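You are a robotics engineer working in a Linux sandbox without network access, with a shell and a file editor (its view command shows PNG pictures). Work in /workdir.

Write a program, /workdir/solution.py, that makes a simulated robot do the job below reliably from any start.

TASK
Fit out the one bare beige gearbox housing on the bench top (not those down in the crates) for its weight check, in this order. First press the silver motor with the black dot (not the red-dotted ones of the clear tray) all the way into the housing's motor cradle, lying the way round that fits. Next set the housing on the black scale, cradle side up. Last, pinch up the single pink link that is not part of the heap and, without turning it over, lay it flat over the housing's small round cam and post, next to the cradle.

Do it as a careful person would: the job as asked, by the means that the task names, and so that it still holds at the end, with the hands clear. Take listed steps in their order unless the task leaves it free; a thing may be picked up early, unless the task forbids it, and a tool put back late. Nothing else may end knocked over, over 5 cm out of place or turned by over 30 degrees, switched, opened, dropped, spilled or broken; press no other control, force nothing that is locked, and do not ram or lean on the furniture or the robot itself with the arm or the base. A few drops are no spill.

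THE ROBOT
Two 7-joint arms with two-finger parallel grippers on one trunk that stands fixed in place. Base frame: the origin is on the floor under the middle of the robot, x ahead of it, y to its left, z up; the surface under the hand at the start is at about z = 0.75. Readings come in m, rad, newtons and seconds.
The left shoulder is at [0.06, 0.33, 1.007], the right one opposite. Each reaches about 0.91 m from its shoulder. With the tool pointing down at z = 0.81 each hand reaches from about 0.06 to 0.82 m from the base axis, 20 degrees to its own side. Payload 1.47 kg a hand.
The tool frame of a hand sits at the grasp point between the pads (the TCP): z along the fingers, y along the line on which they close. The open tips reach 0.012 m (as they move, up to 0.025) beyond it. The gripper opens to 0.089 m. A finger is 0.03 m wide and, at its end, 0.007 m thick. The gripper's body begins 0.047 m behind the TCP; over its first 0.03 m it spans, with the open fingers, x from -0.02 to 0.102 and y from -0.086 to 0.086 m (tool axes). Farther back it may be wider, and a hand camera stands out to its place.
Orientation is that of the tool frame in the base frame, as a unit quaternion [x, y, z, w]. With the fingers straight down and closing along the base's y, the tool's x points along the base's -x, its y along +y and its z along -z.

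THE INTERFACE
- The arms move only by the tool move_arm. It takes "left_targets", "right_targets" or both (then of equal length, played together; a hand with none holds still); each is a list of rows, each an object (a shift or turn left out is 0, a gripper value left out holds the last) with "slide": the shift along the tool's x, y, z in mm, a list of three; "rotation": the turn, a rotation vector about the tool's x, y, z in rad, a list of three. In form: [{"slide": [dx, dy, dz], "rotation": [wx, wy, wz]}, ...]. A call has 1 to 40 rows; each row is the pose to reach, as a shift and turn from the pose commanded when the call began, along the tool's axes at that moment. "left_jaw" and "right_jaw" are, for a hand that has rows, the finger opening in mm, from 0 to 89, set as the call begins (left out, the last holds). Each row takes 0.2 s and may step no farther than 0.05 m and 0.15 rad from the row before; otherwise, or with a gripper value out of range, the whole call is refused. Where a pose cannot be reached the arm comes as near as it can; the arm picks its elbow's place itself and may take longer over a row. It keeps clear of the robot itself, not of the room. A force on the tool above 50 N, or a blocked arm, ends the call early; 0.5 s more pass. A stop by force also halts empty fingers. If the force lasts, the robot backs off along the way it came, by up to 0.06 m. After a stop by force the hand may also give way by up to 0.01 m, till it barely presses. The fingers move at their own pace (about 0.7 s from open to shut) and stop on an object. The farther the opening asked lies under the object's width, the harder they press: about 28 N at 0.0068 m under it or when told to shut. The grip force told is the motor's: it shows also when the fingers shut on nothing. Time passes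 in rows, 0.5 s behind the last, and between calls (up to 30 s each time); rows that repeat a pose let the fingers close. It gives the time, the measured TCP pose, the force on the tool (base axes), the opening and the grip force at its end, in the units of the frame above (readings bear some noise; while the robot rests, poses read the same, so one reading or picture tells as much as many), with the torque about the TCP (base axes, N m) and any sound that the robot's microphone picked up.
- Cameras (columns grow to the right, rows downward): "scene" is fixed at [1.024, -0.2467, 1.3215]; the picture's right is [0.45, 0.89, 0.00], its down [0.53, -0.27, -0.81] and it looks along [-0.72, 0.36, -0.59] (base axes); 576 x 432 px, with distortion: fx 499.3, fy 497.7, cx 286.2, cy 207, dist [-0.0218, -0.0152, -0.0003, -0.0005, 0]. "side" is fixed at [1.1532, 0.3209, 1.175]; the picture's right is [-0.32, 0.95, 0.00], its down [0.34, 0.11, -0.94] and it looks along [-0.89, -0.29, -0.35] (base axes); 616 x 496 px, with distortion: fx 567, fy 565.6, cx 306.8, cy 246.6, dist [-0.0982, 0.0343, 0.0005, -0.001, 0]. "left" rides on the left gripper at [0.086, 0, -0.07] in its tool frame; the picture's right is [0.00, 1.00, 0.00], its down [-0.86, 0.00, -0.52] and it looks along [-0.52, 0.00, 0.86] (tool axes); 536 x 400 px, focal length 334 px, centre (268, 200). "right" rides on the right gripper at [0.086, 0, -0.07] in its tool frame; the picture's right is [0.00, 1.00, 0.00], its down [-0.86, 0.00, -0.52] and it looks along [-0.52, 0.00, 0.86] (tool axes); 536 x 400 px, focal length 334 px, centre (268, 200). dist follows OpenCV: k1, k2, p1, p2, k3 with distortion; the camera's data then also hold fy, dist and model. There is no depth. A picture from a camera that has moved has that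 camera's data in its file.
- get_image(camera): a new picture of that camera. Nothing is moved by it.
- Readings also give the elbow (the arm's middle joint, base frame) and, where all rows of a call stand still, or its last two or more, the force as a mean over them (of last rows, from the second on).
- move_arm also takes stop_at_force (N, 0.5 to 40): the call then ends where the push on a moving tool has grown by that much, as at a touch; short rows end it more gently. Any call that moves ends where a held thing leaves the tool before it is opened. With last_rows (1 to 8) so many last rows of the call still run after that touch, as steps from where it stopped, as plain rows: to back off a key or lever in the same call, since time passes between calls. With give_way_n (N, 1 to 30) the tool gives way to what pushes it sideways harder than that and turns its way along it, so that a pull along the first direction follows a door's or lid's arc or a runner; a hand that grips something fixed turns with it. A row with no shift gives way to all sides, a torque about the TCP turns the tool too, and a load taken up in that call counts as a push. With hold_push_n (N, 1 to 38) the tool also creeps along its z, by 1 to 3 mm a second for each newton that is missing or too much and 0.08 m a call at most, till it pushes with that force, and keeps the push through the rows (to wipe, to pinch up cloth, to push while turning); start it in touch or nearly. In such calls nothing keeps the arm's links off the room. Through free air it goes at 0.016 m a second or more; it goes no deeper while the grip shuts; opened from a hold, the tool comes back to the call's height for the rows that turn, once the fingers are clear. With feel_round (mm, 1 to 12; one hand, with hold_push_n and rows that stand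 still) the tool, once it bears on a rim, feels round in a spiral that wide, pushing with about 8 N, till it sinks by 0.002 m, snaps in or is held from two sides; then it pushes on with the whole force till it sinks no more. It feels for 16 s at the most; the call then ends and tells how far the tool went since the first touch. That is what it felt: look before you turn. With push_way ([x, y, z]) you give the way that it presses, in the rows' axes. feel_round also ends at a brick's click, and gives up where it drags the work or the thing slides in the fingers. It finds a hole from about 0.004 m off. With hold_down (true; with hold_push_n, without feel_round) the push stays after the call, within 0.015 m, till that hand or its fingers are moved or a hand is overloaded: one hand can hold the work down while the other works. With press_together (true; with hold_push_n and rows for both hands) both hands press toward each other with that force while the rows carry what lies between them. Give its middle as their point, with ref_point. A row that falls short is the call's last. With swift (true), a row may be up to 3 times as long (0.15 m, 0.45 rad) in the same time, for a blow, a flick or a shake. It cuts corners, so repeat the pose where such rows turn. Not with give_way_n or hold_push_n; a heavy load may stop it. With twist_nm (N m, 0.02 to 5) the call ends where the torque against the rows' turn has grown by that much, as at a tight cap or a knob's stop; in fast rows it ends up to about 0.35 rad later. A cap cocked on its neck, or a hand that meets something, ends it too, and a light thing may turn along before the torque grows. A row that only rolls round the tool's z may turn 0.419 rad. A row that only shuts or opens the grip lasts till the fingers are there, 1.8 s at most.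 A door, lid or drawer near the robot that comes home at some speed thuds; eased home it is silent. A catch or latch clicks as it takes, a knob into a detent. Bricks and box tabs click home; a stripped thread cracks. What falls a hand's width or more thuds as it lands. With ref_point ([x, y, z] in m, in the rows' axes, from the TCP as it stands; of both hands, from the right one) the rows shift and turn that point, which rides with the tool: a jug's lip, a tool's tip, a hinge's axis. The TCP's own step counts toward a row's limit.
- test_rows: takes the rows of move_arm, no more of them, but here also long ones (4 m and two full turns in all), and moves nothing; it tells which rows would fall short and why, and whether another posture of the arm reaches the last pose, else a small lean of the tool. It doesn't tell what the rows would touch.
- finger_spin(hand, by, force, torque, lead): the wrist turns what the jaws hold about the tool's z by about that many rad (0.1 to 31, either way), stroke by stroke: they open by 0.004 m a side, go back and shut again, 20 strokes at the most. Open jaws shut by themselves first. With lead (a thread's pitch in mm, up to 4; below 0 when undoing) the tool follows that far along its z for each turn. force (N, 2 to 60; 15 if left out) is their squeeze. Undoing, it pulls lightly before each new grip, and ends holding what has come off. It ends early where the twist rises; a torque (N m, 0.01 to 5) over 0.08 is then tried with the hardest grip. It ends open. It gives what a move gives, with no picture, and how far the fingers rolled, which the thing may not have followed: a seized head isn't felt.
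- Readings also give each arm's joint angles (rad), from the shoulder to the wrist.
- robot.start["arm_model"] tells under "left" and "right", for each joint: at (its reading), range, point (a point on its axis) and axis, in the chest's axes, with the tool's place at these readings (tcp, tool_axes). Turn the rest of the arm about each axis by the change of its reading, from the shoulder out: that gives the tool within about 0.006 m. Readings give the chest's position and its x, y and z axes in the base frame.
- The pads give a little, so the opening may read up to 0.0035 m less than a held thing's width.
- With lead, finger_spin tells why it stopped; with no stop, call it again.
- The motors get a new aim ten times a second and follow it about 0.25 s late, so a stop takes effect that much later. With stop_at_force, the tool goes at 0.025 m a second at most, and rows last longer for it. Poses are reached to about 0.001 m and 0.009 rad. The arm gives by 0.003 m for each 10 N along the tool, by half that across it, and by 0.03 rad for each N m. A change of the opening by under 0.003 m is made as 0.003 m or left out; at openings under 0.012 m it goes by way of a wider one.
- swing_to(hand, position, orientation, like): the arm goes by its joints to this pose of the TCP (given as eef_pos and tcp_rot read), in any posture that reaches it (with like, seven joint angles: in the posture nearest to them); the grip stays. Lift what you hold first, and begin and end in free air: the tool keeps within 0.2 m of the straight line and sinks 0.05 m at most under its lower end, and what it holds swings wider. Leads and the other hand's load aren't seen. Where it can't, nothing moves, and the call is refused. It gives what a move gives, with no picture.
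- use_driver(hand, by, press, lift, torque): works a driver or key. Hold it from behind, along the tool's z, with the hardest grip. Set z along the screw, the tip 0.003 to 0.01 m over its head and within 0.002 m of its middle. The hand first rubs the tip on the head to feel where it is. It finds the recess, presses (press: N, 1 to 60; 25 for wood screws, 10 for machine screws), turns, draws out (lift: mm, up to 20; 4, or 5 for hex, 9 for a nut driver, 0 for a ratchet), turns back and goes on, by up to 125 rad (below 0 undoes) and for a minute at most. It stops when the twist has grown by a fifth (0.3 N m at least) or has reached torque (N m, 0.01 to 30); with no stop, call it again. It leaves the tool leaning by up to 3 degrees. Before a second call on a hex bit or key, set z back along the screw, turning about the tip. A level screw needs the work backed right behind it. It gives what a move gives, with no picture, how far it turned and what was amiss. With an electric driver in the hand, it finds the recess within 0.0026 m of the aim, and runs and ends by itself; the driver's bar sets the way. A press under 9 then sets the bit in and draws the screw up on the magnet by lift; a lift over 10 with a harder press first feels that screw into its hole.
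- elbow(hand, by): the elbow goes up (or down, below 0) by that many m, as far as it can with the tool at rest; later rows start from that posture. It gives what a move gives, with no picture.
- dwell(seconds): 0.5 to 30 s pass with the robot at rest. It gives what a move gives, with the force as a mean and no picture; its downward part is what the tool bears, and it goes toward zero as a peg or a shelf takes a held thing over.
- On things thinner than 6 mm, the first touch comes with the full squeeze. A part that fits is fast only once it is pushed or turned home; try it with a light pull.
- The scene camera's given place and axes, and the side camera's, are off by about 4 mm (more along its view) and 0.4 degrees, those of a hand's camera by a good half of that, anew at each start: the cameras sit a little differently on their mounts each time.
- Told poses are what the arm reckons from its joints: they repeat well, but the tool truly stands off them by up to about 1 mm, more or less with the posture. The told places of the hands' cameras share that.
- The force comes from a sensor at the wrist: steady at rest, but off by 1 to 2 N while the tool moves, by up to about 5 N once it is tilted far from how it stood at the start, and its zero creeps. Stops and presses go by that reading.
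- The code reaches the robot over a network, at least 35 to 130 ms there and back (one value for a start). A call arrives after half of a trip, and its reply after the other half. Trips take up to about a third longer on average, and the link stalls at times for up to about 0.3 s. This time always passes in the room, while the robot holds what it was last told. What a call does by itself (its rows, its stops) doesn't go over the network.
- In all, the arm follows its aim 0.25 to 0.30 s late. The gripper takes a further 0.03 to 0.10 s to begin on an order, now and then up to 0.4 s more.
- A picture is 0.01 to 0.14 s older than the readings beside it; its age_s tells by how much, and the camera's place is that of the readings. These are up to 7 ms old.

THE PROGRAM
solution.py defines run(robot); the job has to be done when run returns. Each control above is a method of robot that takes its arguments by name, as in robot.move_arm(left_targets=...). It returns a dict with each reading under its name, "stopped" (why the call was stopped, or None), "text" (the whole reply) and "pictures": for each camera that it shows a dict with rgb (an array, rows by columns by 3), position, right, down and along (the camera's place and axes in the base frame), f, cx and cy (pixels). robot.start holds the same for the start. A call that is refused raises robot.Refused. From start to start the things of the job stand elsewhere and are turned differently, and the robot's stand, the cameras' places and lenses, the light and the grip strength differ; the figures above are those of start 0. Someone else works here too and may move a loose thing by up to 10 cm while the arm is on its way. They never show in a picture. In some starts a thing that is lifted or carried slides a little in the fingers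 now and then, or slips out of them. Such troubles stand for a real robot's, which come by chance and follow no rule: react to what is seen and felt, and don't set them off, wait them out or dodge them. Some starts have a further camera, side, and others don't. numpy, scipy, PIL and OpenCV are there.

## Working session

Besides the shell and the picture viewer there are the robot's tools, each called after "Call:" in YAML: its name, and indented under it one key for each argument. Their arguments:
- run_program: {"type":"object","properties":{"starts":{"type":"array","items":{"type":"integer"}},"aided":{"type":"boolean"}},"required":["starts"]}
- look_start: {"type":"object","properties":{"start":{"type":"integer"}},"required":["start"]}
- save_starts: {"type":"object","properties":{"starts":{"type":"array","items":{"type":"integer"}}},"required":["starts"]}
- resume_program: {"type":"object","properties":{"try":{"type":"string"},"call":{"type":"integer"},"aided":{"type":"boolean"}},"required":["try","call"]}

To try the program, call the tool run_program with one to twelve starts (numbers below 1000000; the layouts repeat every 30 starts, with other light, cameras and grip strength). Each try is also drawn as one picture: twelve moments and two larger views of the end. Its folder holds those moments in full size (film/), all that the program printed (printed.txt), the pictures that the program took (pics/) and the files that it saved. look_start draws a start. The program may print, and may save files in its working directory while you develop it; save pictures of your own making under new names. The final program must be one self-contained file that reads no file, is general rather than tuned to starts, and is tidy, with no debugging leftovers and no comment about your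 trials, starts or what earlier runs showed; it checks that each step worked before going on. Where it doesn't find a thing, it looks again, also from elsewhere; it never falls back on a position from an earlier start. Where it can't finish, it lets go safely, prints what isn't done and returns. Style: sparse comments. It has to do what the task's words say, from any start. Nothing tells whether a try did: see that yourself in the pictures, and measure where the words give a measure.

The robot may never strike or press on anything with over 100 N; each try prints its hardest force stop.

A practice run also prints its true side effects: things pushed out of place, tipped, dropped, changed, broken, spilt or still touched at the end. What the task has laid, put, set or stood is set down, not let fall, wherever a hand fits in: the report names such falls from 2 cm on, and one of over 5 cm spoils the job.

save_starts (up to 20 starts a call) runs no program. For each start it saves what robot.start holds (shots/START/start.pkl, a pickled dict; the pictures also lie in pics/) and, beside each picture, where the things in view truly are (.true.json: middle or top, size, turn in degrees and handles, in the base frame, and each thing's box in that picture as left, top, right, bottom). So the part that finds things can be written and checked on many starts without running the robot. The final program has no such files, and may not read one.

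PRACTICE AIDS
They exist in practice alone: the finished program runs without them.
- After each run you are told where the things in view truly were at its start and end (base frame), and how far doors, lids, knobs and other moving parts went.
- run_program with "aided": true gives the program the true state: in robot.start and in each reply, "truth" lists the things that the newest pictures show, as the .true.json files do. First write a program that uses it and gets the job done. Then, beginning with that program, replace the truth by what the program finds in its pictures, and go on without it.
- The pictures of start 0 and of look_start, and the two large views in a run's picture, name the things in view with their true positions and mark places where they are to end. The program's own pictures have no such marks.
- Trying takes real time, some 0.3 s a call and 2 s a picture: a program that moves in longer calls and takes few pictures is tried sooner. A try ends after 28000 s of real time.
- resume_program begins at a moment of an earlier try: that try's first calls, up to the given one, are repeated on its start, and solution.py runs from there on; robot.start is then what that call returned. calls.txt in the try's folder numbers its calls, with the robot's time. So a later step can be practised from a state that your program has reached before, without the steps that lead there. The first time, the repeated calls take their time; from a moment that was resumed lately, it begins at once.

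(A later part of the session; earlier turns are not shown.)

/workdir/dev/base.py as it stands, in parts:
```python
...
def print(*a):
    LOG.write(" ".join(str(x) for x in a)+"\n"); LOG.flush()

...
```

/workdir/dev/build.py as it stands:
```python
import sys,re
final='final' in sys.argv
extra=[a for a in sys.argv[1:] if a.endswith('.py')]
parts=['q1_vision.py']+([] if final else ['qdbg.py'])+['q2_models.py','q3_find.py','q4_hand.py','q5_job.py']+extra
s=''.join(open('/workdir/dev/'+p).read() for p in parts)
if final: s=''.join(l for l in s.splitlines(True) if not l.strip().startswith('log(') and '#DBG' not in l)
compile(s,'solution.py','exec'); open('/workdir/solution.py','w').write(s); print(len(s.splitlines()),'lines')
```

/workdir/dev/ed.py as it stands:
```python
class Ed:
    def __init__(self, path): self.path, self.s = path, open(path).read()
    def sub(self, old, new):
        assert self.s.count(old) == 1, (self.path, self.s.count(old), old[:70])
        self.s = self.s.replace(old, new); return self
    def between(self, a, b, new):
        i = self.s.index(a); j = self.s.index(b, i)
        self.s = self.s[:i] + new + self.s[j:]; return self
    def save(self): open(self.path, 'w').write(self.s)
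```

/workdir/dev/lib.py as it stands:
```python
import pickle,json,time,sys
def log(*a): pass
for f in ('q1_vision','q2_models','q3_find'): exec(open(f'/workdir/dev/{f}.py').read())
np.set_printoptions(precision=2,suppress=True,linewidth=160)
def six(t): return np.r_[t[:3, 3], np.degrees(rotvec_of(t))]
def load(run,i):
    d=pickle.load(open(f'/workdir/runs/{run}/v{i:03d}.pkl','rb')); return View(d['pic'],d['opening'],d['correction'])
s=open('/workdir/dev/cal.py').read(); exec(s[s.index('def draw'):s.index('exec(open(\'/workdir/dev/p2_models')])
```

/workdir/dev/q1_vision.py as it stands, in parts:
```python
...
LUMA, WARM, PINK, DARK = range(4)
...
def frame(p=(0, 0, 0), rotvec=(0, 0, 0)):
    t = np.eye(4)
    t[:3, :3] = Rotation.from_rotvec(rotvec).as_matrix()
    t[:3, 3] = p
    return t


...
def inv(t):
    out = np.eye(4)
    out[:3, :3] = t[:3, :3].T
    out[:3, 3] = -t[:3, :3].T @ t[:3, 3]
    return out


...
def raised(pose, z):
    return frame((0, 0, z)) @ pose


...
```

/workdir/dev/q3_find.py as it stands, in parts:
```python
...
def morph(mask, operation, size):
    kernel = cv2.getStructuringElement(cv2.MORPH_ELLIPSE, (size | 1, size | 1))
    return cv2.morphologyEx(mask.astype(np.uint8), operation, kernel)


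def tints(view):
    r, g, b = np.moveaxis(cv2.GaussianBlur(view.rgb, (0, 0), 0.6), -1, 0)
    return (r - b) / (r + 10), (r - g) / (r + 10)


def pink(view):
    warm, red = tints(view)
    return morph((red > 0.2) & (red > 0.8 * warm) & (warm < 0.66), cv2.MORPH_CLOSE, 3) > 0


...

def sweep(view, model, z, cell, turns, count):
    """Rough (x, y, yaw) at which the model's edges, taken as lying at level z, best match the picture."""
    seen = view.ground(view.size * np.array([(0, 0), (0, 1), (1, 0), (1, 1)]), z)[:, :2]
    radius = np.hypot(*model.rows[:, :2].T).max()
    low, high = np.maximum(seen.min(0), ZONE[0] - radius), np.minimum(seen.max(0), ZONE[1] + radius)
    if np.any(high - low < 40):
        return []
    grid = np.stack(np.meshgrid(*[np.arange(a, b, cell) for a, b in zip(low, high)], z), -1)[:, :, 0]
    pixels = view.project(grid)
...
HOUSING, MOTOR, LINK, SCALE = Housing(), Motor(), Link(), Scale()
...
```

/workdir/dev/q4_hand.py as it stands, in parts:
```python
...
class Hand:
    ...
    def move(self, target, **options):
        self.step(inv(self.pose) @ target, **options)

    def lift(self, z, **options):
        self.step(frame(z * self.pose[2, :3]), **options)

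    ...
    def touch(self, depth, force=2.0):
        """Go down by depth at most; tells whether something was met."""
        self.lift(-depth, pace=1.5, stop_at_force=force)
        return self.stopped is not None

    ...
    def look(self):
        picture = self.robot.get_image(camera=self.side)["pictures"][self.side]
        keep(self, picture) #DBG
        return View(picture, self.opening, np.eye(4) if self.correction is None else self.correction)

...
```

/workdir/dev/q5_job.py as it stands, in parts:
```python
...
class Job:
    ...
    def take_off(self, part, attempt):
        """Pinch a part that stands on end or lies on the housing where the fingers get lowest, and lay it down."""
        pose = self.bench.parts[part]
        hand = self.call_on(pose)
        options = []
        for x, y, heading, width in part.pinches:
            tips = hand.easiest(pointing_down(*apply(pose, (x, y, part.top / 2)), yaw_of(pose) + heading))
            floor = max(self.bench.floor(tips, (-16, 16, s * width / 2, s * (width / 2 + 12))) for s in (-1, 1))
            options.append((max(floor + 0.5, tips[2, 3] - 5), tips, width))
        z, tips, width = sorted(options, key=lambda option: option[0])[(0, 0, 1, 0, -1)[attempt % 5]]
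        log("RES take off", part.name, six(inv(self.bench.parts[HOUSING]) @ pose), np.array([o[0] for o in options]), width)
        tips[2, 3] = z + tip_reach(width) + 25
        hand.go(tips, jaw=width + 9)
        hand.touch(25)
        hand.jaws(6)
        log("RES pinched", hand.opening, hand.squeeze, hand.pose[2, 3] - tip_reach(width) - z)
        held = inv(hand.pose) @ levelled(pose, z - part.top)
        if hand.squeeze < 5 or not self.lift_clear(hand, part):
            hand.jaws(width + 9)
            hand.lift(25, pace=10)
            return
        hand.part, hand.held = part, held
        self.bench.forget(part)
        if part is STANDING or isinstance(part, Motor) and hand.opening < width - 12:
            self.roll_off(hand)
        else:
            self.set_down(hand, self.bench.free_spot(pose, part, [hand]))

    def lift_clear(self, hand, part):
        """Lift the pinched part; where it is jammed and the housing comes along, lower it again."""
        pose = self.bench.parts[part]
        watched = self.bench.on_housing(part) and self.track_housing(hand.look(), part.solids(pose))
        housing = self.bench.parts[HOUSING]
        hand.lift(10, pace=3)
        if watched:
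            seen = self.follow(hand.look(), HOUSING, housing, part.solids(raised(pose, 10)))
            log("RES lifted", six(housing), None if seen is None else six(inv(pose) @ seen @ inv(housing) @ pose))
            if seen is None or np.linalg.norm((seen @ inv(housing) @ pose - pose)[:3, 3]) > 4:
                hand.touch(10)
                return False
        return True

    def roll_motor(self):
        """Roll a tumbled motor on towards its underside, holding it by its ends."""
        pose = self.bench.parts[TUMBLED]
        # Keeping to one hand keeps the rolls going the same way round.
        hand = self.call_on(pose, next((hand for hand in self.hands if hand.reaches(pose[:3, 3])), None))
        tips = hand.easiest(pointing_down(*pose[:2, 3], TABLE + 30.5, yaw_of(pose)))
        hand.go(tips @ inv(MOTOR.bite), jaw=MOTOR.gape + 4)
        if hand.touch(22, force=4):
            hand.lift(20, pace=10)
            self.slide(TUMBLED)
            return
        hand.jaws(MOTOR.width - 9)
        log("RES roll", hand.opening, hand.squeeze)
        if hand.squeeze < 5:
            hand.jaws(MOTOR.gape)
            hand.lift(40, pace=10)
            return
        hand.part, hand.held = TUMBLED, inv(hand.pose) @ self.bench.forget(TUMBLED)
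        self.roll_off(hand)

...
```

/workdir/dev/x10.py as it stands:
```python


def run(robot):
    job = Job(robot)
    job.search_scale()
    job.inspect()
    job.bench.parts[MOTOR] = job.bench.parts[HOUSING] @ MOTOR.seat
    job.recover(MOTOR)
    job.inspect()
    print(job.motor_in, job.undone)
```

```bash
cd /workdir/dev; grep -n -A3 "RES pinched 28" ../runs/052_start106/log.txt | head -60;  grep -n -A5 "RES pinched 28" ../runs/053_start100/log.txt | head -40
```

```text
55:RES pinched 28.10 28.00 3.56
56-look 10 left
57-follow housing [318.42 118.96 748.53  -0.02   0.01  57.9 ] 0.37
58-spot housing [0.19 0.16 0.16 0.13 0.05]
--
88:RES pinched 28.10 27.80 3.31
89-look 13 left
90-follow housing [346.74  40.39 748.58  -0.01   0.01  57.17] 0.36
91-spot housing [0.87 0.19 0.15 0.11 0.05]
--
147:RES pinched 28.30 28.30 2.96
148-look 19 left
149-follow housing [341.61  20.44 748.29  -0.02   0.01  58.39] 0.38
150-spot housing [0.23 0.19 0.16 0.13 0.05]
--
205:RES pinched 28.10 27.70 2.91
206-look 24 right
207-follow housing [350.57 -39.18 750.72   0.01  -0.01  55.23] 0.25
208-spot housing [0.74 0.12 0.11 0.11 0.07]
--
239:RES pinched 28.10 27.60 2.01
240-look 28 right
241-follow housing [357.15 -45.25 751.24  -0.02  -0.01  54.43] 0.79
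242-step right [315.5 -34.9 800.3] 50 jaw None 28.10 27.70 -0.90  [-0.19  0.1   1.03  2.53 -0.15  0.56  0.1 ]
--
297:RES pinched 28.10 27.90 2.04
298-look 34 right
299-follow housing [352.04 -49.16 750.86  -0.     0.    57.48] 0.23
300-spot housing [0.75 0.15 0.13 0.11 0.11]
--
356:RES pinched 28.10 28.30 1.29
357-look 40 right
358-follow housing [359.03 -49.59 750.23  -0.     0.01  56.44] 0.23
359-spot housing [0.73 0.14 0.13 0.11 0.1 ]
--
390:RES pinched 28.10 28.30 1.91
391-look 44 right
392-follow housing [362.23 -52.25 750.06  -0.    -0.    55.72] 0.23
393-spot housing [0.75 0.13 0.12 0.09 0.07]
56:RES pinched 28.10 27.40 2.92
57-look 10 left
58-follow housing [322.48 114.   749.51  -0.02  -0.03 -61.32] 0.31
59-spot housing [0.87 0.14 0.13 0.12 0.09]
60-step left [344.7 146.8 798.6] -66 jaw None 28.10 27.60 0.00  [ 1.62 -0.19 -1.1   2.71 -0.33  0.55 -0.34]
61-look 11 left
--
90:RES pinched 28.10 28.20 3.15
91-look 14 left
92-follow housing [316.76 112.   749.52  -0.02  -0.02 -61.88] 0.29
93-spot housing [0.87 0.12 0.1  0.1  0.07]
94-step left [339.5 144.4 797.7] -65 jaw None 28.10 28.20 0.00  [ 1.39 -0.15 -0.84  2.72 -0.23  0.53 -0.38]
95-look 15 left
--
150:RES pinched 28.40 28.10 0.17
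151-look 20 left
152-follow housing [314.85 103.85 749.07  -0.03  -0.03 -65.67] 0.29
153-spot housing [0.85 0.13 0.12 0.11 0.08]
154-step left [340.2 133.2 802. ] -70 jaw None 28.10 27.90 -0.50  [ 1.16 -0.11 -0.56  2.7  -0.11  0.54 -0.52]
155-look 21 left
```

```bash
cd /workdir/dev; python - <<'E'
from ed import Ed
e=Ed('q5_job.py')
e.between('    def lift_clear(self','    def roll_motor(self','''    def lift_clear(self, hand):
        """Lift the pinched part; if the housing comes along, lever the part out first. Tells whether it is free."""
        start, pivot = hand.pose, self.bench.parts[HOUSING] @ frame((0, 20, 10))
        for tilt in (0, 0.3):
            hand.move(pivot @ frame(rotvec=(tilt, 0, 0)) @ inv(pivot) @ start, pace=3, stop_at_force=20)
            log("RES levered", tilt, hand.push, hand.stopped, hand.opening)
            before = hand.look()
            hand.lift(10, pace=3)
            jammed = housing_rides_along(before, hand.look())
            hand.move(raised(start, 10))
            if not jammed:
                return True
            hand.touch(10)
        return False

''')
e.sub("not self.lift_clear(hand, part)","not self.lift_clear(hand)")
e.save()
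e=Ed('q3_find.py')
e.sub('''def sweep(''','''def housing_rides_along(before, after):
    """Whether the beige housing shows at the same place in two pictures of a hand that has moved."""
    beige = morph((tints(before)[0] > 0.35) & ~pink(before) & ~before.fingers, cv2.MORPH_ERODE, 7) > 0
    details = [(view.channels[LUMA] - cv2.GaussianBlur(view.channels[LUMA], (0, 0), 4))[beige]
               for view in (before, after)]
    log("RES rides", beige.sum(), np.corrcoef(details)[0, 1] if beige.sum() > 10 else 0)
    return beige.sum() > 2000 and np.corrcoef(details)[0, 1] > 0.5


def sweep(''')
e.save()
E
python - <<'E'
import lib
from lib import *
lib.log=print
for run,pairs in (('052_start106',[(13,14),(24,25),(28,29),(34,35),(40,41),(44,45)]),('053_start100',[(10,11),(14,15),(20,21)])):
    for a,b in pairs: print(run,a,housing_rides_along(load(run,a),load(run,b)))
E
python build.py x10.py
```

```text
RES rides 15869 0.9198679331871097
052_start106 13 True
RES rides 31636 0.9503329928307978
052_start106 24 True
RES rides 31833 0.9400512016839031
052_start106 28 True
RES rides 31396 0.9417513707631974
052_start106 34 True
RES rides 31754 0.9561142755062789
052_start106 40 True
RES rides 31719 0.941893296202866
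052_start106 44 True
RES rides 32304 0.8148470571071043
053_start100 10 True
RES rides 32436 0.8786794009218919
053_start100 14 True
RES rides 32569 -0.021362614719942177
053_start100 20 False
1481 lines
```

Call:
resume_program:
  try: "044_start106"
  call: 73

```text
start 106: the program ran to its end; ended at 235 s after 66 calls; force stops 0; side effects: none; picture: runs/054_start106/film.png
truly, at the start (base frame, m): bare housing middle [0.318, 0.12, 0.761], turned 56.0 degrees; parts scale pan top [0.577, -0.17, 0.768], turned 90.0 degrees; crank link middle [0.395, -0.132, 0.752], turned -164.0 degrees; cam and post top [0.313, 0.141, 0.765], turned 56.0 degrees; parts scale middle [0.595, -0.17, 0.759], turned 90.0 degrees; rubber stamp middle [0.65, -0.32, 0.789], turned -180.0 degrees; parts scale tare button middle [0.681, -0.115, 0.769], slid to -0.0 (shut 0.0, open 0.002); black-dotted motor middle [0.443, -0.02, 0.757], turned 90.0 degrees; reject dish middle [0.54, 0.035, 0.762], turned 90.0 degrees; marker pen middle [0.61, 0.03, 0.759], turned 102.0 degrees; contact arm middle [0.806, -0.2, 0.826], turned to 100.0 degrees (shut -4.0, open 100.0); ink pad middle [0.575, -0.425, 0.758], turned 90.0 degrees; piece counter middle [0.75, -0.085, 0.759], turned 90.0 degrees; count key middle [0.768, -0.094, 0.768], slid to -0.0 (shut 0.0, open 0.002); zero key middle [0.768, -0.07, 0.768], slid to -0.0 (shut 0.0, open 0.002); toy motor middle [0.727, 0.007, 0.772], turned 92.0 degrees
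truly, at the end (base frame, m): bare housing middle [0.316, 0.118, 0.761], turned 53.0 degrees; parts scale pan top [0.577, -0.17, 0.768], turned 90.0 degrees; crank link middle [0.395, -0.132, 0.752], turned -164.0 degrees; cam and post top [0.312, 0.139, 0.765], turned 53.0 degrees; black-dotted motor middle [0.278, 0.127, 0.761], turned 54.0 degrees; reject dish middle [0.54, 0.035, 0.762], turned 90.0 degrees; marker pen middle [0.61, 0.03, 0.759], turned 102.0 degrees; ink pad middle [0.575, -0.425, 0.758], turned 90.0 degrees; rubber stamp middle [0.65, -0.32, 0.789], turned -180.0 degrees; parts scale middle [0.595, -0.17, 0.759], turned 90.0 degrees; toy motor middle [0.725, 0.056, 0.772], turned 91.0 degrees; toy motor middle [0.726, 0.032, 0.772], turned 93.0 degrees; toy motor middle [0.727, 0.007, 0.772], turned 92.0 degrees; parts scale tare button middle [0.681, -0.115, 0.769], slid to -0.0 (shut 0.0, open 0.002)
truly, parts that move: parts scale tare button slides from 0 (shut) to 2 (open) mm: -0 at the start, -0 to -0 on the way, -0 at the end; contact arm turns from -4 (shut) to 100 (open) degrees: 100 at the start, 100 to 100 on the way, 100 at the end; count key slides from 0 (shut) to 2 (open) mm: -0 at the start, -0 to -0 on the way, -0 at the end; zero key slides from 0 (shut) to 2 (open) mm: -0 at the start, -0 to -0 on the way, -0 at the end
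True ['press the motor into its cradle', 'set the housing on the scale', 'lay the link over the cam and post']
```

Call:
resume_program:
  try: "044_start100"
  call: 60

```text
start 100: the program ran to its end; ended at 177 s after 59 calls; force stops 0; side effects: none; picture: runs/055_start100/film.png
truly, at the start (base frame, m): bare housing middle [0.314, 0.194, 0.761], turned -66.0 degrees; parts scale pan top [0.577, -0.07, 0.768], turned 90.0 degrees; crank link middle [0.439, 0.04, 0.752], turned -23.0 degrees; cam and post top [0.334, 0.187, 0.765], turned -66.0 degrees; rubber stamp middle [0.65, -0.22, 0.789], turned -180.0 degrees; parts scale middle [0.595, -0.07, 0.759], turned 90.0 degrees; parts scale tare button middle [0.681, -0.015, 0.769], slid to -0.0 (shut 0.0, open 0.002); contact arm middle [0.806, -0.1, 0.826], turned to 100.0 degrees (shut -4.0, open 100.0); ink pad middle [0.575, -0.325, 0.758], turned 90.0 degrees; reject dish middle [0.54, 0.135, 0.762], turned 90.0 degrees; marker pen middle [0.61, 0.13, 0.759], turned 102.0 degrees; piece counter middle [0.75, 0.015, 0.759], turned 90.0 degrees; count key middle [0.768, 0.006, 0.768], slid to -0.0 (shut 0.0, open 0.002); black-dotted motor middle [0.443, 0.08, 0.757], turned 90.0 degrees; zero key middle [0.768, 0.03, 0.768], slid to -0.0 (shut 0.0, open 0.002); motor tester plug middle [0.75, -0.4, 0.802], turned 90.0 degrees
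truly, at the end (base frame, m): bare housing middle [0.316, 0.113, 0.761], turned -63.0 degrees; parts scale pan top [0.577, -0.07, 0.768], turned 90.0 degrees; crank link middle [0.439, 0.04, 0.752], turned -23.0 degrees; cam and post top [0.336, 0.107, 0.765], turned -63.0 degrees; black-dotted motor middle [0.322, 0.188, 0.757], turned -65.0 degrees; reject dish middle [0.54, 0.135, 0.762], turned 90.0 degrees; marker pen middle [0.61, 0.13, 0.759], turned 102.0 degrees; parts scale middle [0.595, -0.07, 0.759], turned 90.0 degrees; ink pad middle [0.575, -0.325, 0.758], turned 90.0 degrees; parts scale tare button middle [0.681, -0.015, 0.769], slid to -0.0 (shut 0.0, open 0.002); toy motor middle [0.726, 0.132, 0.772], turned 93.0 degrees; toy motor middle [0.727, 0.107, 0.772], turned 92.0 degrees; toy motor middle [0.725, 0.156, 0.772], turned 91.0 degrees; rubber stamp middle [0.65, -0.22, 0.789], turned -180.0 degrees; toy motor middle [0.725, 0.182, 0.772], turned 92.0 degrees; motor tester plug middle [0.75, -0.4, 0.802], turned 90.0 degrees
truly, parts that move: parts scale tare button slides from 0 (shut) to 2 (open) mm: -0 at the start, -0 to -0 on the way, -0 at the end; contact arm turns from -4 (shut) to 100 (open) degrees: 100 at the start, 100 to 100 on the way, 100 at the end; count key slides from 0 (shut) to 2 (open) mm: -0 at the start, -0 to -0 on the way, -0 at the end; zero key slides from 0 (shut) to 2 (open) mm: -0 at the start, -0 to -0 on the way, -0 at the end
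False ['press the motor into its cradle', 'set the housing on the scale', 'lay the link over the cam and post']
```

```bash
cd /workdir/runs; for d in 054_* 055_*; do echo $d; grep -h "RES" $d/log.txt | grep -v "seated? link"; done
```

```text
054_start106
RES calibrated right [-2.4  -0.41 -2.   -0.04 -0.    0.16] 0.90
RES scale [ 577.33 -170.81  751.18    0.01    0.07   -0.07]
RES calibrated left [ 0.62 -0.11  0.38 -0.04  0.06 -0.01] 0.89
RES found Housing [317.28 118.59 750.     0.     0.    57.36] 0.01
RES seated? motor [-0.01  0.01  2.43  1.96  0.86 -0.68] 0.25
RES inspect [317.86 119.31 749.05   0.02   0.03  57.35] dict_values([False, np.False_, False])
RES found Motor [279.85 124.54 759.81  -0.    -0.    53.87] 0.00
RES seated? motor [ 0.    0.01  2.88  2.97  0.61 -0.83] 0.23
RES inspect [317.63 119.63 748.51   0.06   0.02  57.34] dict_values([False, np.False_, False])
RES take off motor [-16.25  34.47  11.27  -0.06   0.01  -3.47] [762.51 768.56 768.56] 36.40
RES pinched 28.30 27.80 3.51
RES levered 0 7.50 None 28.30
RES rides 16596 0.95
RES levered 0.30 0.30 stopped in row 4 (left hand): the held thing left the tool; the commanded pose is now the measured one 6.00
RES rides 20520 -0.02
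RES rolled [439.  30. 750.   0.   0.   0.] [ 424.3    23.4   783.   -142.32  -31.7   -82.63]
RES unwound left [419.7  330.1  970.1  179.77   0.18   0.18] [-0.   -0.37  0.    2.4   0.    1.11 -0.  ]
RES tumbled [  0.01 372.7  -39.73   2.27] TumbledMotor
RES tumbled [  0.   365.35 -27.6    3.75] StandingMotor
RES found Motor [276.85 125.4  750.26  -0.     0.    52.97] 0.00
RES seated? motor [ 0.02 -0.    1.22  0.51  0.48  0.3 ] 0.96
RES inspect [316.58 117.2  748.78   0.09   0.05  53.18] dict_values([False, np.False_, False])
RES seated? motor [0.02 0.   1.2  0.49 0.6  0.06] 0.94
RES inspect [316.24 117.   748.79   0.03   0.03  53.26] dict_values([False, np.False_, False])
055_start100
RES calibrated right [ 1.47 -1.24 -0.7  -0.05  0.19  0.16] 1.00
RES scale [575.99 -69.85 750.74  -0.01   0.02   0.04]
RES calibrated left [ 0.    0.84 -4.38  0.21  0.12 -0.2 ] 1.00
RES found Housing [321.   115.54 750.     0.     0.   -61.54] 0.00
RES seated? motor [ 0.   -0.01  4.4  -3.06  1.9  -2.83] 0.33
RES inspect [321.14 115.76 749.15  -0.12   0.02 -61.54] dict_values([False, np.False_, False])
RES found Motor [344.38 146.43 759.66  -0.     0.   -66.02] 0.00
RES seated? motor [ 0.   -0.02  4.3  -2.93  1.64 -2.76] 0.32
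RES inspect [321.39 115.81 749.48  -0.14   0.03 -61.53] dict_values([False, np.False_, False])
RES take off motor [-15.94  34.78  10.27   0.12   0.05  -4.49] [763.48 769.53 769.53] 36.40
RES pinched 28.10 27.70 2.75
RES levered 0 7.50 None 28.10
RES rides 32410 0.82
RES levered 0.30 -0.10 None 24.80
RES rides 33310 -0.02
RES found Motor [320.49 187.52 750.     0.     0.   -65.11] 0.00
RES seated? motor [-0.01 -0.03 -4.17 10.65 -3.53  0.13] 0.21
RES inspect [315.81 112.19 749.3   -0.15   0.05 -63.61] dict_values([False, np.False_, False])
```

```bash
cd /workdir/dev; python - <<'E'
from ed import Ed
e=Ed('q5_job.py')
e.sub('''            if not jammed:
                return True
''','''            if not jammed:
                return hand.squeeze > 5
''')
e.sub("lever the part out first. Tells whether it is free.","lever it out first. Tells whether it is had.")
e.sub('"""Lift the pinched part; if the housing comes along, lever it out first. Tells whether it is had."""','"""Lift the pinched part, levering it out if the housing comes along. Tells whether it is free and held."""')
e.save()
E
python build.py
```

```text
1471 lines
```

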